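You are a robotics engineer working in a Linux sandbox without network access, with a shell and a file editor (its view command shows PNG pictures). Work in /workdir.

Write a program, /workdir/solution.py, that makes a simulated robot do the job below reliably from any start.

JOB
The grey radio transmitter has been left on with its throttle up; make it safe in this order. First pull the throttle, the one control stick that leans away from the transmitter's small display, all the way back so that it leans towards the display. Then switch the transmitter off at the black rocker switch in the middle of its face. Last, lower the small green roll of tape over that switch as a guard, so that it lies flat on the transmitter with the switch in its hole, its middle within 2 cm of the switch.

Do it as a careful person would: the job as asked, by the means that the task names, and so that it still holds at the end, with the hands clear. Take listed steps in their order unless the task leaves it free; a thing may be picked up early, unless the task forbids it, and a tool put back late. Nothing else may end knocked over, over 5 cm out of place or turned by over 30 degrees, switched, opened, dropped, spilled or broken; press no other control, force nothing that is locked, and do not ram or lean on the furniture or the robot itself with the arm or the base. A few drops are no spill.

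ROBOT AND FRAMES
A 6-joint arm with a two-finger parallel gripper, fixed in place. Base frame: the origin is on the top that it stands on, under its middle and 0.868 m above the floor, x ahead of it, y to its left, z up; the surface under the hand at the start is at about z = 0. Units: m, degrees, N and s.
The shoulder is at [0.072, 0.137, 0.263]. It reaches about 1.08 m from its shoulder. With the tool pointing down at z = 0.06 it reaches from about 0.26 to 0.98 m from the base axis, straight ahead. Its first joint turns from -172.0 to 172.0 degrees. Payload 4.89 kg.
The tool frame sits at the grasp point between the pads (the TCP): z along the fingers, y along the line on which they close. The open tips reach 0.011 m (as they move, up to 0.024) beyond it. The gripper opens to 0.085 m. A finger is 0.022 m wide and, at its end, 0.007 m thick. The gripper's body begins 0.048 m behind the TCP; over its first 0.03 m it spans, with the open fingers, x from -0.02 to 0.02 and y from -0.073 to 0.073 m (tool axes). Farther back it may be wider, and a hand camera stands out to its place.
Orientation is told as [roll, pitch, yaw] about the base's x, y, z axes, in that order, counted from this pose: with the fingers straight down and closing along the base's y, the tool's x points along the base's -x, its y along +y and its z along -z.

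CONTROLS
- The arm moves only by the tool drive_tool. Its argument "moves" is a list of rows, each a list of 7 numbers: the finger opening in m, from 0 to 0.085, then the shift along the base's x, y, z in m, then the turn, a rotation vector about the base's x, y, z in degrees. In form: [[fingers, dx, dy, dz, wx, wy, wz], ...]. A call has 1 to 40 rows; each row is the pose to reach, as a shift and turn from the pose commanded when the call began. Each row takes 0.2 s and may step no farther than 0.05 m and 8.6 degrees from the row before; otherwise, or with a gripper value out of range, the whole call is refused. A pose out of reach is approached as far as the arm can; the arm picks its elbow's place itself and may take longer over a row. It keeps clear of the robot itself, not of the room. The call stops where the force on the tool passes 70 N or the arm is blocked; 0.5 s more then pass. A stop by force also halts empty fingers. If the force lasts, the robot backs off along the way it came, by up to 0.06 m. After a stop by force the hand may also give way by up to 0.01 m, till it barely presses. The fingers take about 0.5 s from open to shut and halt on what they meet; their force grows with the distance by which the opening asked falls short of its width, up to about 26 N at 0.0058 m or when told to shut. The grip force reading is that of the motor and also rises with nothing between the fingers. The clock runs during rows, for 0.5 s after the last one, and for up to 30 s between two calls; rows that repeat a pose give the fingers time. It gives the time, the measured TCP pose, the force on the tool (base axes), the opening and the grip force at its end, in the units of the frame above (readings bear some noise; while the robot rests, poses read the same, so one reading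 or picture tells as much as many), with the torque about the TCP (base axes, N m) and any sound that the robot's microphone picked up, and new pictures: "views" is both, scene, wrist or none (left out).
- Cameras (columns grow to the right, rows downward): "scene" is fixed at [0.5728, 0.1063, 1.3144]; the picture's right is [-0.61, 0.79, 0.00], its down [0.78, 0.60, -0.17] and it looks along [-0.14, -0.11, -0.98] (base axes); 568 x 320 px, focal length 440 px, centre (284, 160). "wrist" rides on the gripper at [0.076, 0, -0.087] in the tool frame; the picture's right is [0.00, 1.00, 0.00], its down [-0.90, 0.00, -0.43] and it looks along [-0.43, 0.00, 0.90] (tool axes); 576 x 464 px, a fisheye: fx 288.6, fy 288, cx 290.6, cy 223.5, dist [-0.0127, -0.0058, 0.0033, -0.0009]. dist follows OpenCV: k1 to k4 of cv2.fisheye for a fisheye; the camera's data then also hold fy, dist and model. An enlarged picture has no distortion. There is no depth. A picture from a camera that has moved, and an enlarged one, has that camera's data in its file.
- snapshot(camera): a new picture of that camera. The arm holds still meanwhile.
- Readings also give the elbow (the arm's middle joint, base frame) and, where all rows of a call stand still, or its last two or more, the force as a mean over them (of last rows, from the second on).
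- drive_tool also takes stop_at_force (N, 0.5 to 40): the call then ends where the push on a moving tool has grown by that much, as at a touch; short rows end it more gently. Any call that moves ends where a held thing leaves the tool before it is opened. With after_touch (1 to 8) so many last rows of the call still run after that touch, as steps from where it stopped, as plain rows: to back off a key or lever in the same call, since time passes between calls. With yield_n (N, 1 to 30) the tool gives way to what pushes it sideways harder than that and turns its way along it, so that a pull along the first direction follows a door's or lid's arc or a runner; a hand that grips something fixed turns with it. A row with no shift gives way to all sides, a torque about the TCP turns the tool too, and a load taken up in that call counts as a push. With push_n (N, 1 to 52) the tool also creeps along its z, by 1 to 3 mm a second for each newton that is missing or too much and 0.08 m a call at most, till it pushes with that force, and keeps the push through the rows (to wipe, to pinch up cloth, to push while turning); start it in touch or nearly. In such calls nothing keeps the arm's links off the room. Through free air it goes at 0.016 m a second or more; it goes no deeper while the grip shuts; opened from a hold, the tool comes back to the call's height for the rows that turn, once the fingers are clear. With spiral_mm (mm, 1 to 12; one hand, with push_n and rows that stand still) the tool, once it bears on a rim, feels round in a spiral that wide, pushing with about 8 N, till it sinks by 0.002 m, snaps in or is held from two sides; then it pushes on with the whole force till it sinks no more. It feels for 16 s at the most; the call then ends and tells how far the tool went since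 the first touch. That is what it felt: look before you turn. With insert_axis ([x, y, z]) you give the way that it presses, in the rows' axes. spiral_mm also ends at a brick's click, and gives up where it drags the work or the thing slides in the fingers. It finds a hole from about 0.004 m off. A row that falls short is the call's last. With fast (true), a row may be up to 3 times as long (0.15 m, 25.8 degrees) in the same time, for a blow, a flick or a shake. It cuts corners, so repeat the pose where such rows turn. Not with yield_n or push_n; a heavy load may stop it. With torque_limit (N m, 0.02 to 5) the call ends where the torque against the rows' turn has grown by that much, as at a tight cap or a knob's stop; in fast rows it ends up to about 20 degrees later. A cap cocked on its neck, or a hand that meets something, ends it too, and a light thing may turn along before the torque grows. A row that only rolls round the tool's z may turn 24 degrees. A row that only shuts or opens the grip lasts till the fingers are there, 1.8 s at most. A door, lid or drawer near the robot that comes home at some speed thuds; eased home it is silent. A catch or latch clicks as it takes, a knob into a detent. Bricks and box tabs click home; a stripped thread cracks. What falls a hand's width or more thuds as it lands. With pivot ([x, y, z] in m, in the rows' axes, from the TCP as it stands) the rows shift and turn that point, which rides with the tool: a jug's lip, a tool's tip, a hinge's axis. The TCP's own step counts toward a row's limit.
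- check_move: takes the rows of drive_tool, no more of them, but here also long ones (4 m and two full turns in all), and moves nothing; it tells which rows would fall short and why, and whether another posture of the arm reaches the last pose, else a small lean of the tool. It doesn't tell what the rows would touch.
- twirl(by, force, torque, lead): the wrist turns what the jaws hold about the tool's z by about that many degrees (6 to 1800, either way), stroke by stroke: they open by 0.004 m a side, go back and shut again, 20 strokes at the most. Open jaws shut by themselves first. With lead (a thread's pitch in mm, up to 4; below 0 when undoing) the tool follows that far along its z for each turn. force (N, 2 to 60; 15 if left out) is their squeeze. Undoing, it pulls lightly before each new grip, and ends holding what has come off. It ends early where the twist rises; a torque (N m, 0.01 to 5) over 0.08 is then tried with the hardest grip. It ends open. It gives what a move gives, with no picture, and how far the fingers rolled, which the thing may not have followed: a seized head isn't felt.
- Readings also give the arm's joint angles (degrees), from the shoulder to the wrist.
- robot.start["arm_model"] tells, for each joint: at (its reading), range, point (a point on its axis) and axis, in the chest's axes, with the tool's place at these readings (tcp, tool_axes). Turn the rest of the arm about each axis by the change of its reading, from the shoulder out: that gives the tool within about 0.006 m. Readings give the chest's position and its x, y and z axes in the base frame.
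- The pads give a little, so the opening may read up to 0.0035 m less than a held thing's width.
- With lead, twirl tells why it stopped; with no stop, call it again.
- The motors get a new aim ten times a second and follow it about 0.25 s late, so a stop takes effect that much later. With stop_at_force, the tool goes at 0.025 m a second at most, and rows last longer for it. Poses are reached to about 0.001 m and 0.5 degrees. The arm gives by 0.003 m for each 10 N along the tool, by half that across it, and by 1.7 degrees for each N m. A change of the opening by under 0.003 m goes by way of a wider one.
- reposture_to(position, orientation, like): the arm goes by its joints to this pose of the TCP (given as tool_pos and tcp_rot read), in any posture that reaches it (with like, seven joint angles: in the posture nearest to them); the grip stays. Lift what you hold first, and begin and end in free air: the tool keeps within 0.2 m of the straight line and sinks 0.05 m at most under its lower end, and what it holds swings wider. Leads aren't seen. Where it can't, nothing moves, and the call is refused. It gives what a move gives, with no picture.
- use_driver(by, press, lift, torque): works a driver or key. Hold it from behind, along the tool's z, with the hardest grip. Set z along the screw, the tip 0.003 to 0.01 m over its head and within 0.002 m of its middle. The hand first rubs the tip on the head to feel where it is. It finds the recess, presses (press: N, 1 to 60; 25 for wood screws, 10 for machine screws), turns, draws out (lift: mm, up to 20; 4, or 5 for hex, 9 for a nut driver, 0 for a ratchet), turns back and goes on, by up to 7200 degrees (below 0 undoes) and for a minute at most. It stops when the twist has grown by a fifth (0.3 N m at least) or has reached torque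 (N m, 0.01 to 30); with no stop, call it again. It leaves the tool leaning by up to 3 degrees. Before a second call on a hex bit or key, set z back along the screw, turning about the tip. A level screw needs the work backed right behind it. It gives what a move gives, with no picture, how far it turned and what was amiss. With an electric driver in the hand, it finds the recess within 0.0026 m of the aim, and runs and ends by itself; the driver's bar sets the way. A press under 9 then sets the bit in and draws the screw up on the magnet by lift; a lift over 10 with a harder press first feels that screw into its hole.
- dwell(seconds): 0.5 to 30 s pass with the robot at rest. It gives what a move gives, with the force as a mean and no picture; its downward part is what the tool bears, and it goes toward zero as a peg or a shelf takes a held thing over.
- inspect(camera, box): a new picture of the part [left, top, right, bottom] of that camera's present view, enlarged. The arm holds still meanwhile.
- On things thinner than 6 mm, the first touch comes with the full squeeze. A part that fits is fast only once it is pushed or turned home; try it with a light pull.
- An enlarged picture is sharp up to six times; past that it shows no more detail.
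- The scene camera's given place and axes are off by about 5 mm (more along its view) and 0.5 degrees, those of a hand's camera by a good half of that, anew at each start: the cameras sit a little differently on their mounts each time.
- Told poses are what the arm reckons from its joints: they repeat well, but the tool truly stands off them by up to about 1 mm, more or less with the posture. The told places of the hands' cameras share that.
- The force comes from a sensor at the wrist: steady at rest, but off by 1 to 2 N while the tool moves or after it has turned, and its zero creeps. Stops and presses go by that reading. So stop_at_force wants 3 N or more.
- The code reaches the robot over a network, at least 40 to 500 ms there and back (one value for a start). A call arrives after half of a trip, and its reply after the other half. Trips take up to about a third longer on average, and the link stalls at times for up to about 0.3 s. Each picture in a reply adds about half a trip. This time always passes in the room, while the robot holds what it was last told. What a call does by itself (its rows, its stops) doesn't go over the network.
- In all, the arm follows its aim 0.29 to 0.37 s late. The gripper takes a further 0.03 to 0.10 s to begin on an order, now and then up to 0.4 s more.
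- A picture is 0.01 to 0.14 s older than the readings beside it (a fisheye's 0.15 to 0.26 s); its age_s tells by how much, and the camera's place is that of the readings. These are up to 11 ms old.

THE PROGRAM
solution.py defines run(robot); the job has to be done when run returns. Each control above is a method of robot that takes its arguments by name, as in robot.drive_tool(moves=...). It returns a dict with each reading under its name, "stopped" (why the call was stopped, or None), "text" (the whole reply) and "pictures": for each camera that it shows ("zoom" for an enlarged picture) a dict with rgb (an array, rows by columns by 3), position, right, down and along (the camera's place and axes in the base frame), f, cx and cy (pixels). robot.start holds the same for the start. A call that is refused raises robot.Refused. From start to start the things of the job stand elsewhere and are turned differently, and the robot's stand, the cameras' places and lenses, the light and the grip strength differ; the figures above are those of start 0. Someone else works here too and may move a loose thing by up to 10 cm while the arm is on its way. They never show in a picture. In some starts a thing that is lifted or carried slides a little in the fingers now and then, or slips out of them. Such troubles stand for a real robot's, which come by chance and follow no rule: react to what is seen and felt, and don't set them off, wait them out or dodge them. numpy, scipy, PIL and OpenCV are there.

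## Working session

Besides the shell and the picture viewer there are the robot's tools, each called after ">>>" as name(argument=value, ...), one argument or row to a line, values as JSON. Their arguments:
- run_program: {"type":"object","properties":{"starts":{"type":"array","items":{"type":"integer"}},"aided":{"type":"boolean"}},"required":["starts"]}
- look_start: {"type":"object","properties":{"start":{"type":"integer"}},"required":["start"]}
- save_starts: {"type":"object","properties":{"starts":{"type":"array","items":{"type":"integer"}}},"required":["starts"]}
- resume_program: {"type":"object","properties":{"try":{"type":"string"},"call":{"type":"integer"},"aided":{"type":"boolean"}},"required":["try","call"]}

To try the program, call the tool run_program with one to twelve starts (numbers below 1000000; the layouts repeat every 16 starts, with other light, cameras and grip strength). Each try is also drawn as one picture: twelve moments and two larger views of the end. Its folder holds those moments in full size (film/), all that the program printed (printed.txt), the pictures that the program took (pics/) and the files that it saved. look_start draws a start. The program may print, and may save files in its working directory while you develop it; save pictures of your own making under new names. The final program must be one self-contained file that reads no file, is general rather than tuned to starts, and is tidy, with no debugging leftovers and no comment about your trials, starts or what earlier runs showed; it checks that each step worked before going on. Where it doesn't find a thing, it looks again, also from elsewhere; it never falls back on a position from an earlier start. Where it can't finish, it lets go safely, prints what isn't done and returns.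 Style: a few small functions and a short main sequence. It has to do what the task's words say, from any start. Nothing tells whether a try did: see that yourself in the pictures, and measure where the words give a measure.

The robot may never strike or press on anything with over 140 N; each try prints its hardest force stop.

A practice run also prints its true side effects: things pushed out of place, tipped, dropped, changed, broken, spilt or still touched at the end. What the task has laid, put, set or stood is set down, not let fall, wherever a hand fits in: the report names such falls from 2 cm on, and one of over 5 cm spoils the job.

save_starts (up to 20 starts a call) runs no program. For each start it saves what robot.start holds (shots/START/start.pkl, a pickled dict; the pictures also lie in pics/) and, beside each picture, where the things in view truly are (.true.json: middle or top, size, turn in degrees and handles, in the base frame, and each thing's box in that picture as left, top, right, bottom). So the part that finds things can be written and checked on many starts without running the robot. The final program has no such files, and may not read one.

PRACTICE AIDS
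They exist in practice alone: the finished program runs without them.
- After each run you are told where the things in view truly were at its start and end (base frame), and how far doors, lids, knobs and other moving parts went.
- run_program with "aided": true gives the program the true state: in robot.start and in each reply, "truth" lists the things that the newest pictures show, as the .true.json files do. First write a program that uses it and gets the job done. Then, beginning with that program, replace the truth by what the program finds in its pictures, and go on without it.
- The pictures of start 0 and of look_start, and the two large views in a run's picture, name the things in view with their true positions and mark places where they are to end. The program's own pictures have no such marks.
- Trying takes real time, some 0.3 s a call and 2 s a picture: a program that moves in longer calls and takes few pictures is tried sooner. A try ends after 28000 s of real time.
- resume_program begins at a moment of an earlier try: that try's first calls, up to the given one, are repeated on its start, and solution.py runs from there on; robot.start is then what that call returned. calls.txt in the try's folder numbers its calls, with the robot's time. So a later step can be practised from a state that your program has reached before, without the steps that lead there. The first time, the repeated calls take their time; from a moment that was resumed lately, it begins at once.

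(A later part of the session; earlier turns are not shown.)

>>> run_program(
  starts=[30000,41009,52002,63011,74004,85013,96006,107015],
)

```text
start 30000: the program ran to its end; ended at 149 s after 98 calls; force stops 0; side effects: none; picture: runs/023_start30000/film.png
truly, at the start (base frame, m): throttle stick middle [0.492, 0.03, 0.057], turned to 27.0 degrees (shut -27.0, open 27.0); transmitter power switch middle [0.453, 0.054, 0.043], turned to 12.0 degrees (shut -12.0, open 12.0); insulating tape middle [0.645, -0.089, 0.01], turned 125.0 degrees; radio transmitter middle [0.452, 0.049, 0.02], turned 161.0 degrees; yaw gimbal middle [0.495, 0.04, 0.036], turned to -0.0 degrees (shut 0.0, open 25.0); pitch stick middle [0.412, 0.069, 0.06], turned to 0.0 degrees (shut 0.0, open 27.0); beeper switch middle [0.384, 0.043, 0.052], turned to -22.0 degrees (shut -22.0, open 22.0); roll gimbal middle [0.412, 0.069, 0.036], turned to -0.0 degrees (shut 0.0, open 25.0); nut driver middle [0.42, -0.155, 0.009], turned 90.0 degrees; blue battery plus lead middle [0.587, -0.203, 0.004]; flight battery middle [0.491, -0.215, 0.016], turned 1.0 degrees; blue battery minus lead middle [0.587, -0.211, 0.004]; white battery plug middle [0.71, -0.157, 0.004], turned 89.0 degrees; blue battery plug middle [0.66, -0.21, 0.004], turned -89.0 degrees; white battery minus lead middle [0.783, -0.159, 0.004]; white battery plus lead middle [0.783, -0.166, 0.004]
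truly, at the end (base frame, m): throttle stick middle [0.499, 0.052, 0.057], turned to -27.0 degrees (shut -27.0, open 27.0); transmitter power switch middle [0.454, 0.056, 0.043], turned to -12.0 degrees (shut -12.0, open 12.0); insulating tape middle [0.455, 0.055, 0.05], turned -166.0 degrees; radio transmitter middle [0.452, 0.05, 0.02], turned 162.0 degrees; arming switch middle [0.502, 0.004, 0.052], turned to -22.0 degrees (shut -22.0, open 22.0); pitch stick middle [0.412, 0.069, 0.06], turned to -0.0 degrees (shut 0.0, open 27.0); yaw gimbal middle [0.496, 0.041, 0.036], turned to 0.3 degrees (shut 0.0, open 25.0); beeper switch middle [0.385, 0.043, 0.052], turned to -22.0 degrees (shut -22.0, open 22.0); roll gimbal middle [0.412, 0.069, 0.036], turned to -0.0 degrees (shut 0.0, open 25.0); nut driver middle [0.42, -0.155, 0.009], turned 90.0 degrees; flight battery middle [0.491, -0.215, 0.016], turned 1.0 degrees; blue battery plus lead middle [0.587, -0.203, 0.004]; blue battery minus lead middle [0.587, -0.211, 0.004]; speed controller board middle [0.29, -0.19, 0.014], turned -180.0 degrees; white battery plug middle [0.71, -0.157, 0.004], turned 89.0 degrees; blue battery plug middle [0.66, -0.21, 0.004], turned -89.0 degrees
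truly, parts that move: throttle stick turns from -27 (shut) to 27 (open) degrees: 27 at the start, -27 to 27 on the way, -27 at the end; transmitter power switch turns from -12 (shut) to 12 (open) degrees: 12 at the start, -12 to 12 on the way, -12 at the end; yaw gimbal turns from 0 (shut) to 25 (open) degrees: -0 at the start, -0 to 0.4 on the way, 0.3 at the end; pitch stick turns from 0 (shut) to 27 (open) degrees: 0 at the start, 0 to 0 on the way, -0 at the end; beeper switch turns from -22 (shut) to 22 (open) degrees: -22 at the start, -22 to -22 on the way, -22 at the end; roll gimbal turns from 0 (shut) to 25 (open) degrees: -0 at the start, -0 to -0 on the way, -0 at the end; arming switch turns from -22 (shut) to 22 (open) degrees: -22 at the start, -22 to -22 on the way, -22 at the end; stop button slides from 0 (shut) to 2 (open) mm: -0 at the start, -0 to -0 on the way, -0 at the end
Done: throttle back, transmitter off, roll over the switch.

start 41009: the program ran to its end; ended at 90 s after 84 calls; force stops 0; side effects: none; picture: runs/023_start41009/film.png
truly, at the start (base frame, m): throttle stick middle [0.443, -0.012, 0.057], turned to 27.0 degrees (shut -27.0, open 27.0); transmitter power switch middle [0.398, -0.014, 0.043], turned to 12.0 degrees (shut -12.0, open 12.0); insulating tape middle [0.684, 0.006, 0.01], turned 38.0 degrees; radio transmitter middle [0.4, -0.019, 0.02], turned -164.0 degrees
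truly, at the end (base frame, m): throttle stick middle [0.438, 0.009, 0.057], turned to -27.0 degrees (shut -27.0, open 27.0); transmitter power switch middle [0.398, -0.013, 0.043], turned to -12.0 degrees (shut -12.0, open 12.0); insulating tape middle [0.4, -0.014, 0.05], turned 33.0 degrees; radio transmitter middle [0.4, -0.019, 0.02], turned -164.0 degrees; arming switch middle [0.467, -0.028, 0.052], turned to -22.0 degrees (shut -22.0, open 22.0); pitch stick middle [0.356, -0.026, 0.06], turned to -0.0 degrees (shut 0.0, open 27.0); yaw gimbal middle [0.441, -0.002, 0.036], turned to -0.1 degrees (shut 0.0, open 25.0); beeper switch middle [0.348, -0.063, 0.052], turned to -22.0 degrees (shut -22.0, open 22.0); roll gimbal middle [0.356, -0.026, 0.036], turned to 0.0 degrees (shut 0.0, open 25.0); nut driver middle [0.37, -0.155, 0.009], turned 90.0 degrees; flight battery middle [0.441, -0.215, 0.016], turned 1.0 degrees; blue battery plus lead middle [0.537, -0.203, 0.004]; blue battery minus lead middle [0.537, -0.211, 0.004]; speed controller board middle [0.24, -0.19, 0.014], turned 180.0 degrees; blue battery plug middle [0.61, -0.21, 0.004], turned -89.0 degrees; white battery plug middle [0.66, -0.157, 0.004], turned 89.0 degrees
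truly, parts that move: throttle stick turns from -27 (shut) to 27 (open) degrees: 27 at the start, -27 to 27 on the way, -27 at the end; transmitter power switch turns from -12 (shut) to 12 (open) degrees: 12 at the start, -12 to 12 on the way, -12 at the end; yaw gimbal turns from 0 (shut) to 25 (open) degrees: 0 at the start, -0.3 to 0 on the way, -0.1 at the end; pitch stick turns from 0 (shut) to 27 (open) degrees: 0 at the start, 0 to 0 on the way, -0 at the end; roll gimbal turns from 0 (shut) to 25 (open) degrees: 0 at the start, 0 to 0 on the way, 0 at the end; charge current dial turns from 0 (shut) to 240 (open) degrees: 0 at the start, 0 to 0 on the way, 0 at the end; arming switch turns from -22 (shut) to 22 (open) degrees: -22 at the start, -22 to -22 on the way, -22 at the end; beeper switch turns from -22 (shut) to 22 (open) degrees: -22 at the start, -22 to -22 on the way, -22 at the end
Done: throttle back, transmitter off, roll over the switch.

start 52002: the program ran to its end; ended at 116 s after 84 calls; force stops 0; side effects: none; picture: runs/023_start52002/film.png
truly, at the start (base frame, m): throttle stick middle [0.66, -0.036, 0.057], turned to 27.0 degrees (shut -27.0, open 27.0); transmitter power switch middle [0.615, -0.036, 0.043], turned to 12.0 degrees (shut -12.0, open 12.0); insulating tape middle [0.766, -0.033, 0.01], turned -169.0 degrees; radio transmitter middle [0.616, -0.041, 0.02], turned -166.0 degrees; flight battery middle [0.391, -0.215, 0.016], turned 1.0 degrees; charge current dial middle [0.534, -0.332, 0.056], turned to 0.0 degrees (shut 0.0, open 240.0); blue battery minus lead middle [0.487, -0.211, 0.004]; blue battery plus lead middle [0.487, -0.203, 0.004]; stop button middle [0.573, -0.324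, 0.05], slid to -0.0 (shut 0.0, open 0.002); nut driver middle [0.32, -0.155, 0.009], turned 90.0 degrees; store button middle [0.596, -0.324, 0.05], slid to -0.0 (shut 0.0, open 0.002); blue battery plug middle [0.56, -0.21, 0.004], turned -89.0 degrees; soldering station switch middle [0.204, -0.36, 0.076], turned to -12.0 degrees (shut -12.0, open 12.0); charge button middle [0.618, -0.324, 0.05], slid to -0.0 (shut 0.0, open 0.002); battery charger middle [0.57, -0.35, 0.028], turned -180.0 degrees; pitch stick middle [0.572, -0.046, 0.06], turned to 0.0 degrees (shut 0.0, open 27.0)
truly, at the end (base frame, m): throttle stick middle [0.655, -0.015, 0.057], turned to -27.0 degrees (shut -27.0, open 27.0); transmitter power switch middle [0.615, -0.035, 0.043], turned to -12.0 degrees (shut -12.0, open 12.0); insulating tape middle [0.615, -0.035, 0.05], turned 178.0 degrees; radio transmitter middle [0.616, -0.041, 0.02], turned -166.0 degrees; pitch stick middle [0.572, -0.046, 0.06], turned to 0.0 degrees (shut 0.0, open 27.0); arming switch middle [0.683, -0.053, 0.052], turned to -22.0 degrees (shut -22.0, open 22.0); yaw gimbal middle [0.658, -0.025, 0.036], turned to -0.2 degrees (shut 0.0, open 25.0); beeper switch middle [0.562, -0.082, 0.052], turned to -22.0 degrees (shut -22.0, open 22.0); roll gimbal middle [0.572, -0.046, 0.036], turned to -0.0 degrees (shut 0.0, open 25.0); white battery plug middle [0.61, -0.157, 0.004], turned 89.0 degrees; white battery minus lead middle [0.683, -0.159, 0.004]; white battery plus lead middle [0.683, -0.166, 0.004]; flight battery middle [0.779, -0.158, 0.016], turned 179.0 degrees; blue battery plug middle [0.56, -0.21, 0.004], turned -89.0 degrees; orange battery plug middle [0.65, -0.231, 0.004], turned 92.0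 degrees; orange battery minus lead middle [0.723, -0.229, 0.004]
truly, parts that move: throttle stick turns from -27 (shut) to 27 (open) degrees: 27 at the start, -27 to 27 on the way, -27 at the end; transmitter power switch turns from -12 (shut) to 12 (open) degrees: 12 at the start, -12 to 12 on the way, -12 at the end; charge current dial turns from 0 (shut) to 240 (open) degrees: 0 at the start, 0 to 0 on the way, 0 at the end; stop button slides from 0 (shut) to 2 (open) mm: -0 at the start, -0 to -0 on the way, -0 at the end; store button slides from 0 (shut) to 2 (open) mm: -0 at the start, -0 to -0 on the way, -0 at the end; soldering station switch turns from -12 (shut) to 12 (open) degrees: -12 at the start, -12 to -12 on the way, -12 at the end; charge button slides from 0 (shut) to 2 (open) mm: -0 at the start, -0 to -0 on the way, -0 at the end; pitch stick turns from 0 (shut) to 27 (open) degrees: 0 at the start, 0 to 0 on the way, 0 at the end
Done: throttle back, transmitter off, roll over the switch.

start 63011: the program ran to its end; ended at 95 s after 84 calls; force stops 0; side effects: none; picture: runs/023_start63011/film.png
truly, at the start (base frame, m): throttle stick middle [0.458, 0.03, 0.057], turned to 27.0 degrees (shut -27.0, open 27.0); transmitter power switch middle [0.413, 0.028, 0.043], turned to 12.0 degrees (shut -12.0, open 12.0); insulating tape middle [0.566, 0.024, 0.01], turned 108.0 degrees; radio transmitter middle [0.415, 0.023, 0.02], turned -164.0 degrees; arming switch middle [0.482, 0.013, 0.052], turned to -22.0 degrees (shut -22.0, open 22.0); yaw gimbal middle [0.456, 0.04, 0.036], turned to 0.0 degrees (shut 0.0, open 25.0); pitch stick middle [0.371, 0.017, 0.06], turned to 0.0 degrees (shut 0.0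, open 27.0); roll gimbal middle [0.371, 0.017, 0.036], turned to 0.0 degrees (shut 0.0, open 25.0); beeper switch middle [0.362, -0.02, 0.052], turned to -22.0 degrees (shut -22.0, open 22.0)
truly, at the end (base frame, m): throttle stick middle [0.453, 0.051, 0.057], turned to -27.0 degrees (shut -27.0, open 27.0); transmitter power switch middle [0.413, 0.029, 0.043], turned to -12.0 degrees (shut -12.0, open 12.0); insulating tape middle [0.414, 0.029, 0.05], turned 102.0 degrees; radio transmitter middle [0.415, 0.023, 0.02], turned -164.0 degrees; arming switch middle [0.482, 0.013, 0.052], turned to -22.0 degrees (shut -22.0, open 22.0); pitch stick middle [0.371, 0.016, 0.06], turned to -0.0 degrees (shut 0.0, open 27.0); yaw gimbal middle [0.456, 0.04, 0.036], turned to -0.4 degrees (shut 0.0, open 25.0); beeper switch middle [0.363, -0.021, 0.052], turned to -22.0 degrees (shut -22.0, open 22.0); roll gimbal middle [0.371, 0.016, 0.036], turned to -0.0 degrees (shut 0.0, open 25.0); nut driver middle [0.32, -0.155, 0.009], turned 90.0 degrees; blue battery plus lead middle [0.487, -0.203, 0.004]; flight battery middle [0.391, -0.215, 0.016], turned 1.0 degrees; blue battery minus lead middle [0.487, -0.211, 0.004]; white battery plug middle [0.61, -0.157, 0.004], turned 89.0 degrees; blue battery plug middle [0.56, -0.21, 0.004], turned -89.0 degrees; white battery minus lead middle [0.683, -0.159, 0.004]
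truly, parts that move: throttle stick turns from -27 (shut) to 27 (open) degrees: 27 at the start, -27 to 27 on the way, -27 at the end; transmitter power switch turns from -12 (shut) to 12 (open) degrees: 12 at the start, -12 to 12 on the way, -12 at the end; arming switch turns from -22 (shut) to 22 (open) degrees: -22 at the start, -22 to -22 on the way, -22 at the end; yaw gimbal turns from 0 (shut) to 25 (open) degrees: 0 at the start, -0.6 to 0.4 on the way, -0.4 at the end; pitch stick turns from 0 (shut) to 27 (open) degrees: 0 at the start, 0 to 0 on the way, -0 at the end; roll gimbal turns from 0 (shut) to 25 (open) degrees: 0 at the start, 0 to 0 on the way, -0 at the end; beeper switch turns from -22 (shut) to 22 (open) degrees: -22 at the start, -22 to -22 on the way, -22 at the end
Done: throttle back, transmitter off, roll over the switch.

start 74004: the program ran to its end; ended at 104 s after 84 calls; force stops 0; side effects: none; picture: runs/023_start74004/film.png
truly, at the start (base frame, m): throttle stick middle [0.427, 0.015, 0.057], turned to 27.0 degrees (shut -27.0, open 27.0); transmitter power switch middle [0.385, -0.001, 0.043], turned to 12.0 degrees (shut -12.0, open 12.0); insulating tape middle [0.715, -0.057, 0.01], turned -89.0 degrees; radio transmitter middle [0.388, -0.005, 0.02], turned -145.0 degrees; charge current dial middle [0.534, -0.332, 0.056], turned to 0.0 degrees (shut 0.0, open 240.0); stop button middle [0.573, -0.324, 0.05], slid to -0.0 (shut 0.0, open 0.002); store button middle [0.596, -0.324, 0.05], slid to -0.0 (shut 0.0, open 0.002); charge button middle [0.618, -0.324, 0.05], slid to -0.0 (shut 0.0, open 0.002); battery charger plug middle [0.57, -0.528, 0.115], turned -180.0 degrees; battery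 charger middle [0.57, -0.35, 0.028], turned -180.0 degrees; notebook middle [0.46, -0.495, 0.649], turned -90.0 degrees; blue battery minus lead middle [0.487, -0.211, 0.004]; blue battery plug middle [0.56, -0.21, 0.004], turned -89.0 degrees; blue battery plus lead middle [0.487, -0.203, 0.004]; flight battery middle [0.391, -0.215, 0.016], turned 1.0 degrees; orange battery plug middle [0.65, -0.231, 0.004], turned 92.0 degrees
truly, at the end (base frame, m): throttle stick middle [0.414, 0.033, 0.057], turned to -27.0 degrees (shut -27.0, open 27.0); transmitter power switch middle [0.384, 0.0, 0.043], turned to -12.0 degrees (shut -12.0, open 12.0); insulating tape middle [0.385, 0.0, 0.05], turned -95.0 degrees; radio transmitter middle [0.388, -0.005, 0.02], turned -145.0 degrees; pitch stick middle [0.348, -0.026, 0.06], turned to 0.0 degrees (shut 0.0, open 27.0); arming switch middle [0.454, 0.008, 0.052], turned to -22.0 degrees (shut -22.0, open 22.0); yaw gimbal middle [0.421, 0.025, 0.036], turned to 0.3 degrees (shut 0.0, open 25.0); beeper switch middle [0.352, -0.063, 0.052], turned to -22.0 degrees (shut -22.0, open 22.0); roll gimbal middle [0.348, -0.026, 0.036], turned to 0.0 degrees (shut 0.0, open 25.0); nut driver middle [0.32, -0.155, 0.009], turned 90.0 degrees; flight battery middle [0.391, -0.215, 0.016], turned 1.0 degrees; blue battery plus lead middle [0.487, -0.203, 0.004]; blue battery minus lead middle [0.487, -0.211, 0.004]; white battery plug middle [0.61, -0.157, 0.004], turned 89.0 degrees; blue battery plug middle [0.56, -0.21, 0.004], turned -89.0 degrees; speed controller board middle [0.19, -0.19, 0.014], turned -180.0 degrees
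truly, parts that move: throttle stick turns from -27 (shut) to 27 (open) degrees: 27 at the start, -27 to 27 on the way, -27 at the end; transmitter power switch turns from -12 (shut) to 12 (open) degrees: 12 at the start, -12 to 12 on the way, -12 at the end; charge current dial turns from 0 (shut) to 240 (open) degrees: 0 at the start, 0 to 0 on the way, 0 at the end; stop button slides from 0 (shut) to 2 (open) mm: -0 at the start, -0 to -0 on the way, -0 at the end; store button slides from 0 (shut) to 2 (open) mm: -0 at the start, -0 to -0 on the way, -0 at the end; charge button slides from 0 (shut) to 2 (open) mm: -0 at the start, -0 to -0 on the way, -0 at the end; arming switch turns from -22 (shut) to 22 (open) degrees: -22 at the start, -22 to -22 on the way, -22 at the end; yaw gimbal turns from 0 (shut) to 25 (open) degrees: 0 at the start, 0 to 0.4 on the way, 0.3 at the end
Done: throttle back, transmitter off, roll over the switch.

start 85013: the program ran to its end; ended at 116 s after 84 calls; force stops 0; side effects: none; picture: runs/023_start85013/film.png
truly, at the start (base frame, m): throttle stick middle [0.457, 0.056, 0.057], turned to 27.0 degrees (shut -27.0, open 27.0); transmitter power switch middle [0.412, 0.049, 0.043], turned to 12.0 degrees (shut -12.0, open 12.0); insulating tape middle [0.595, -0.061, 0.01], turned -59.0 degrees; radio transmitter middle [0.414, 0.044, 0.02], turned -157.0 degrees; yaw gimbal middle [0.453, 0.066, 0.036], turned to -0.0 degrees (shut 0.0, open 25.0)
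truly, at the end (base frame, m): throttle stick middle [0.448, 0.077, 0.057], turned to -27.0 degrees (shut -27.0, open 27.0); transmitter power switch middle [0.412, 0.05, 0.043], turned to -12.0 degrees (shut -12.0, open 12.0); insulating tape middle [0.413, 0.05, 0.05], turned -59.0 degrees; radio transmitter middle [0.414, 0.044, 0.02], turned -157.0 degrees; arming switch middle [0.482, 0.043, 0.052], turned to -22.0 degrees (shut -22.0, open 22.0); pitch stick middle [0.372, 0.032, 0.06], turned to -0.0 degrees (shut 0.0, open 27.0); yaw gimbal middle [0.453, 0.067, 0.036], turned to -0.3 degrees (shut 0.0, open 25.0); beeper switch middle [0.368, -0.005, 0.052], turned to -22.0 degrees (shut -22.0, open 22.0); roll gimbal middle [0.372, 0.032, 0.036], turned to -0.0 degrees (shut 0.0, open 25.0); nut driver middle [0.32, -0.155, 0.009], turned 90.0 degrees; blue battery plus lead middle [0.487, -0.203, 0.004]; flight battery middle [0.391, -0.215, 0.016], turned 1.0 degrees; blue battery minus lead middle [0.487, -0.211, 0.004]; white battery plug middle [0.61, -0.157, 0.004], turned 89.0 degrees; blue battery plug middle [0.56, -0.21, 0.004], turned -89.0 degrees; white battery minus lead middle [0.683, -0.159, 0.004]
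truly, parts that move: throttle stick turns from -27 (shut) to 27 (open) degrees: 27 at the start, -27 to 27 on the way, -27 at the end; transmitter power switch turns from -12 (shut) to 12 (open) degrees: 12 at the start, -12 to 12 on the way, -12 at the end; yaw gimbal turns from 0 (shut) to 25 (open) degrees: -0 at the start, -1.2 to 0.4 on the way, -0.3 at the end; pitch stick turns from 0 (shut) to 27 (open) degrees: 0 at the start, 0 to 0 on the way, -0 at the end; roll gimbal turns from 0 (shut) to 25 (open) degrees: -0 at the start, -0 to -0 on the way, -0 at the end; beeper switch turns from -22 (shut) to 22 (open) degrees: -22 at the start, -22 to -22 on the way, -22 at the end; arming switch turns from -22 (shut) to 22 (open) degrees: -22 at the start, -22 to -22 on the way, -22 at the end; store button slides from 0 (shut) to 2 (open) mm: -0 at the start, -0 to -0 on the way, -0 at the end
Done: throttle back, transmitter off, roll over the switch.

start 96006: the program ran to its end; ended at 101 s after 84 calls; force stops 0; side effects: none; picture: runs/023_start96006/film.png
truly, at the start (base frame, m): throttle stick middle [0.397, 0.021, 0.057], turned to 27.0 degrees (shut -27.0, open 27.0); transmitter power switch middle [0.359, 0.046, 0.043], turned to 12.0 degrees (shut -12.0, open 12.0); insulating tape middle [0.692, -0.08, 0.01], turned 164.0 degrees; radio transmitter middle [0.357, 0.041, 0.02], turned 160.0 degrees; pitch stick middle [0.318, 0.062, 0.06], turned to 0.0 degrees (shut 0.0, open 27.0); roll gimbal middle [0.318, 0.062, 0.036], turned to 0.0 degrees (shut 0.0, open 25.0); yaw gimbal middle [0.4, 0.031, 0.036], turned to 0.0 degrees (shut 0.0, open 25.0); beeper switch middle [0.29, 0.037, 0.052], turned to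 -22.0 degrees (shut -22.0, open 22.0); arming switch middle [0.406, -0.006, 0.052], turned to -22.0 degrees (shut -22.0, open 22.0)
truly, at the end (base frame, m): throttle stick middle [0.404, 0.041, 0.057], turned to -27.0 degrees (shut -27.0, open 27.0); transmitter power switch middle [0.359, 0.047, 0.043], turned to -12.0 degrees (shut -12.0, open 12.0); insulating tape middle [0.36, 0.046, 0.05], turned 105.0 degrees; radio transmitter middle [0.357, 0.041, 0.02], turned 160.0 degrees; arming switch middle [0.406, -0.006, 0.052], turned to -22.0 degrees (shut -22.0, open 22.0); pitch stick middle [0.318, 0.062, 0.06], turned to -0.0 degrees (shut 0.0, open 27.0); yaw gimbal middle [0.4, 0.031, 0.036], turned to -0.1 degrees (shut 0.0, open 25.0); beeper switch middle [0.29, 0.037, 0.052], turned to -22.0 degrees (shut -22.0, open 22.0); roll gimbal middle [0.318, 0.062, 0.036], turned to -0.0 degrees (shut 0.0, open 25.0); nut driver middle [0.32, -0.155, 0.009], turned 90.0 degrees; flight battery middle [0.391, -0.215, 0.016], turned 1.0 degrees; blue battery plus lead middle [0.487, -0.203, 0.004]; blue battery minus lead middle [0.487, -0.211, 0.004]; white battery plug middle [0.61, -0.157, 0.004], turned 89.0 degrees; speed controller board middle [0.19, -0.19, 0.014], turned 180.0 degrees; blue battery plug middle [0.56, -0.21, 0.004], turned -89.0 degrees
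truly, parts that move: throttle stick turns from -27 (shut) to 27 (open) degrees: 27 at the start, -27 to 27 on the way, -27 at the end; transmitter power switch turns from -12 (shut) to 12 (open) degrees: 12 at the start, -12 to 12 on the way, -12 at the end; pitch stick turns from 0 (shut) to 27 (open) degrees: 0 at the start, 0 to 0 on the way, -0 at the end; roll gimbal turns from 0 (shut) to 25 (open) degrees: 0 at the start, 0 to 0 on the way, -0 at the end; yaw gimbal turns from 0 (shut) to 25 (open) degrees: 0 at the start, -0.3 to 0.1 on the way, -0.1 at the end; beeper switch turns from -22 (shut) to 22 (open) degrees: -22 at the start, -22 to -22 on the way, -22 at the end; arming switch turns from -22 (shut) to 22 (open) degrees: -22 at the start, -22 to -22 on the way, -22 at the end; tape measure hook slides from 0 (shut) to 50 (open) mm: -0 at the start, -0 to -0 on the way, -0 at the end
Done: throttle back, transmitter off, roll over the switch.

start 107015: the program ran to its end; ended at 130 s after 97 calls; force stops 0; side effects: none; picture: runs/023_start107015/film.png
truly, at the start (base frame, m): throttle stick middle [0.618, 0.042, 0.057], turned to 27.0 degrees (shut -27.0, open 27.0); transmitter power switch middle [0.574, 0.03, 0.043], turned to 12.0 degrees (shut -12.0, open 12.0); insulating tape middle [0.74, -0.035, 0.01], turned -39.0 degrees; radio transmitter middle [0.576, 0.025, 0.02], turned -151.0 degrees; charge current dial middle [0.534, -0.332, 0.056], turned to 0.0 degrees (shut 0.0, open 240.0); stop button middle [0.573, -0.324, 0.05], slid to -0.0 (shut 0.0, open 0.002); store button middle [0.596, -0.324, 0.05], slid to -0.0 (shut 0.0, open 0.002); charge button middle [0.618, -0.324, 0.05], slid to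 -0.0 (shut 0.0, open 0.002); battery charger plug middle [0.57, -0.528, 0.115], turned -180.0 degrees; battery charger middle [0.57, -0.35, 0.028], turned -180.0 degrees; blue battery minus lead middle [0.487, -0.211, 0.004]; flight battery middle [0.391, -0.215, 0.016], turned 1.0 degrees; blue battery plus lead middle [0.487, -0.203, 0.004]; blue battery plug middle [0.56, -0.21, 0.004], turned -89.0 degrees; orange battery plug middle [0.65, -0.231, 0.004], turned 92.0 degrees; nut driver middle [0.32, -0.155, 0.009], turned 90.0 degrees
truly, at the end (base frame, m): throttle stick middle [0.607, 0.061, 0.057], turned to -27.0 degrees (shut -27.0, open 27.0); transmitter power switch middle [0.574, 0.031, 0.043], turned to -12.0 degrees (shut -12.0, open 12.0); insulating tape middle [0.575, 0.03, 0.05], turned 65.0 degrees; radio transmitter middle [0.577, 0.025, 0.02], turned -151.0 degrees; pitch stick middle [0.535, 0.009, 0.06], turned to 0.0 degrees (shut 0.0, open 27.0); arming switch middle [0.644, 0.031, 0.052], turned to -22.0 degrees (shut -22.0, open 22.0); yaw gimbal middle [0.612, 0.051, 0.036], turned to 0.1 degrees (shut 0.0, open 25.0); beeper switch middle [0.536, -0.029, 0.052], turned to -22.0 degrees (shut -22.0, open 22.0); roll gimbal middle [0.535, 0.009, 0.036], turned to -0.0 degrees (shut 0.0, open 25.0); white battery plug middle [0.61, -0.157, 0.004], turned 89.0 degrees; white battery minus lead middle [0.683, -0.159, 0.004]; white battery plus lead middle [0.683, -0.166, 0.004]; blue battery plug middle [0.56, -0.21, 0.004], turned -89.0 degrees; flight battery middle [0.779, -0.158, 0.016], turned 179.0 degrees; blue battery plus lead middle [0.487, -0.203, 0.004]; blue battery minus lead middle [0.487, -0.211, 0.004]
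truly, parts that move: throttle stick turns from -27 (shut) to 27 (open) degrees: 27 at the start, -27 to 27 on the way, -27 at the end; transmitter power switch turns from -12 (shut) to 12 (open) degrees: 12 at the start, -12 to 12 on the way, -12 at the end; charge current dial turns from 0 (shut) to 240 (open) degrees: 0 at the start, 0 to 0 on the way, 0 at the end; stop button slides from 0 (shut) to 2 (open) mm: -0 at the start, -0 to -0 on the way, -0 at the end; store button slides from 0 (shut) to 2 (open) mm: -0 at the start, -0 to -0 on the way, -0 at the end; charge button slides from 0 (shut) to 2 (open) mm: -0 at the start, -0 to -0 on the way, -0 at the end; yaw gimbal turns from 0 (shut) to 25 (open) degrees: 0 at the start, -0.8 to 0.2 on the way, 0.1 at the end; pitch stick turns from 0 (shut) to 27 (open) degrees: 0 at the start, 0 to 0 on the way, 0 at the end
Done: throttle back, transmitter off, roll over the switch.
```

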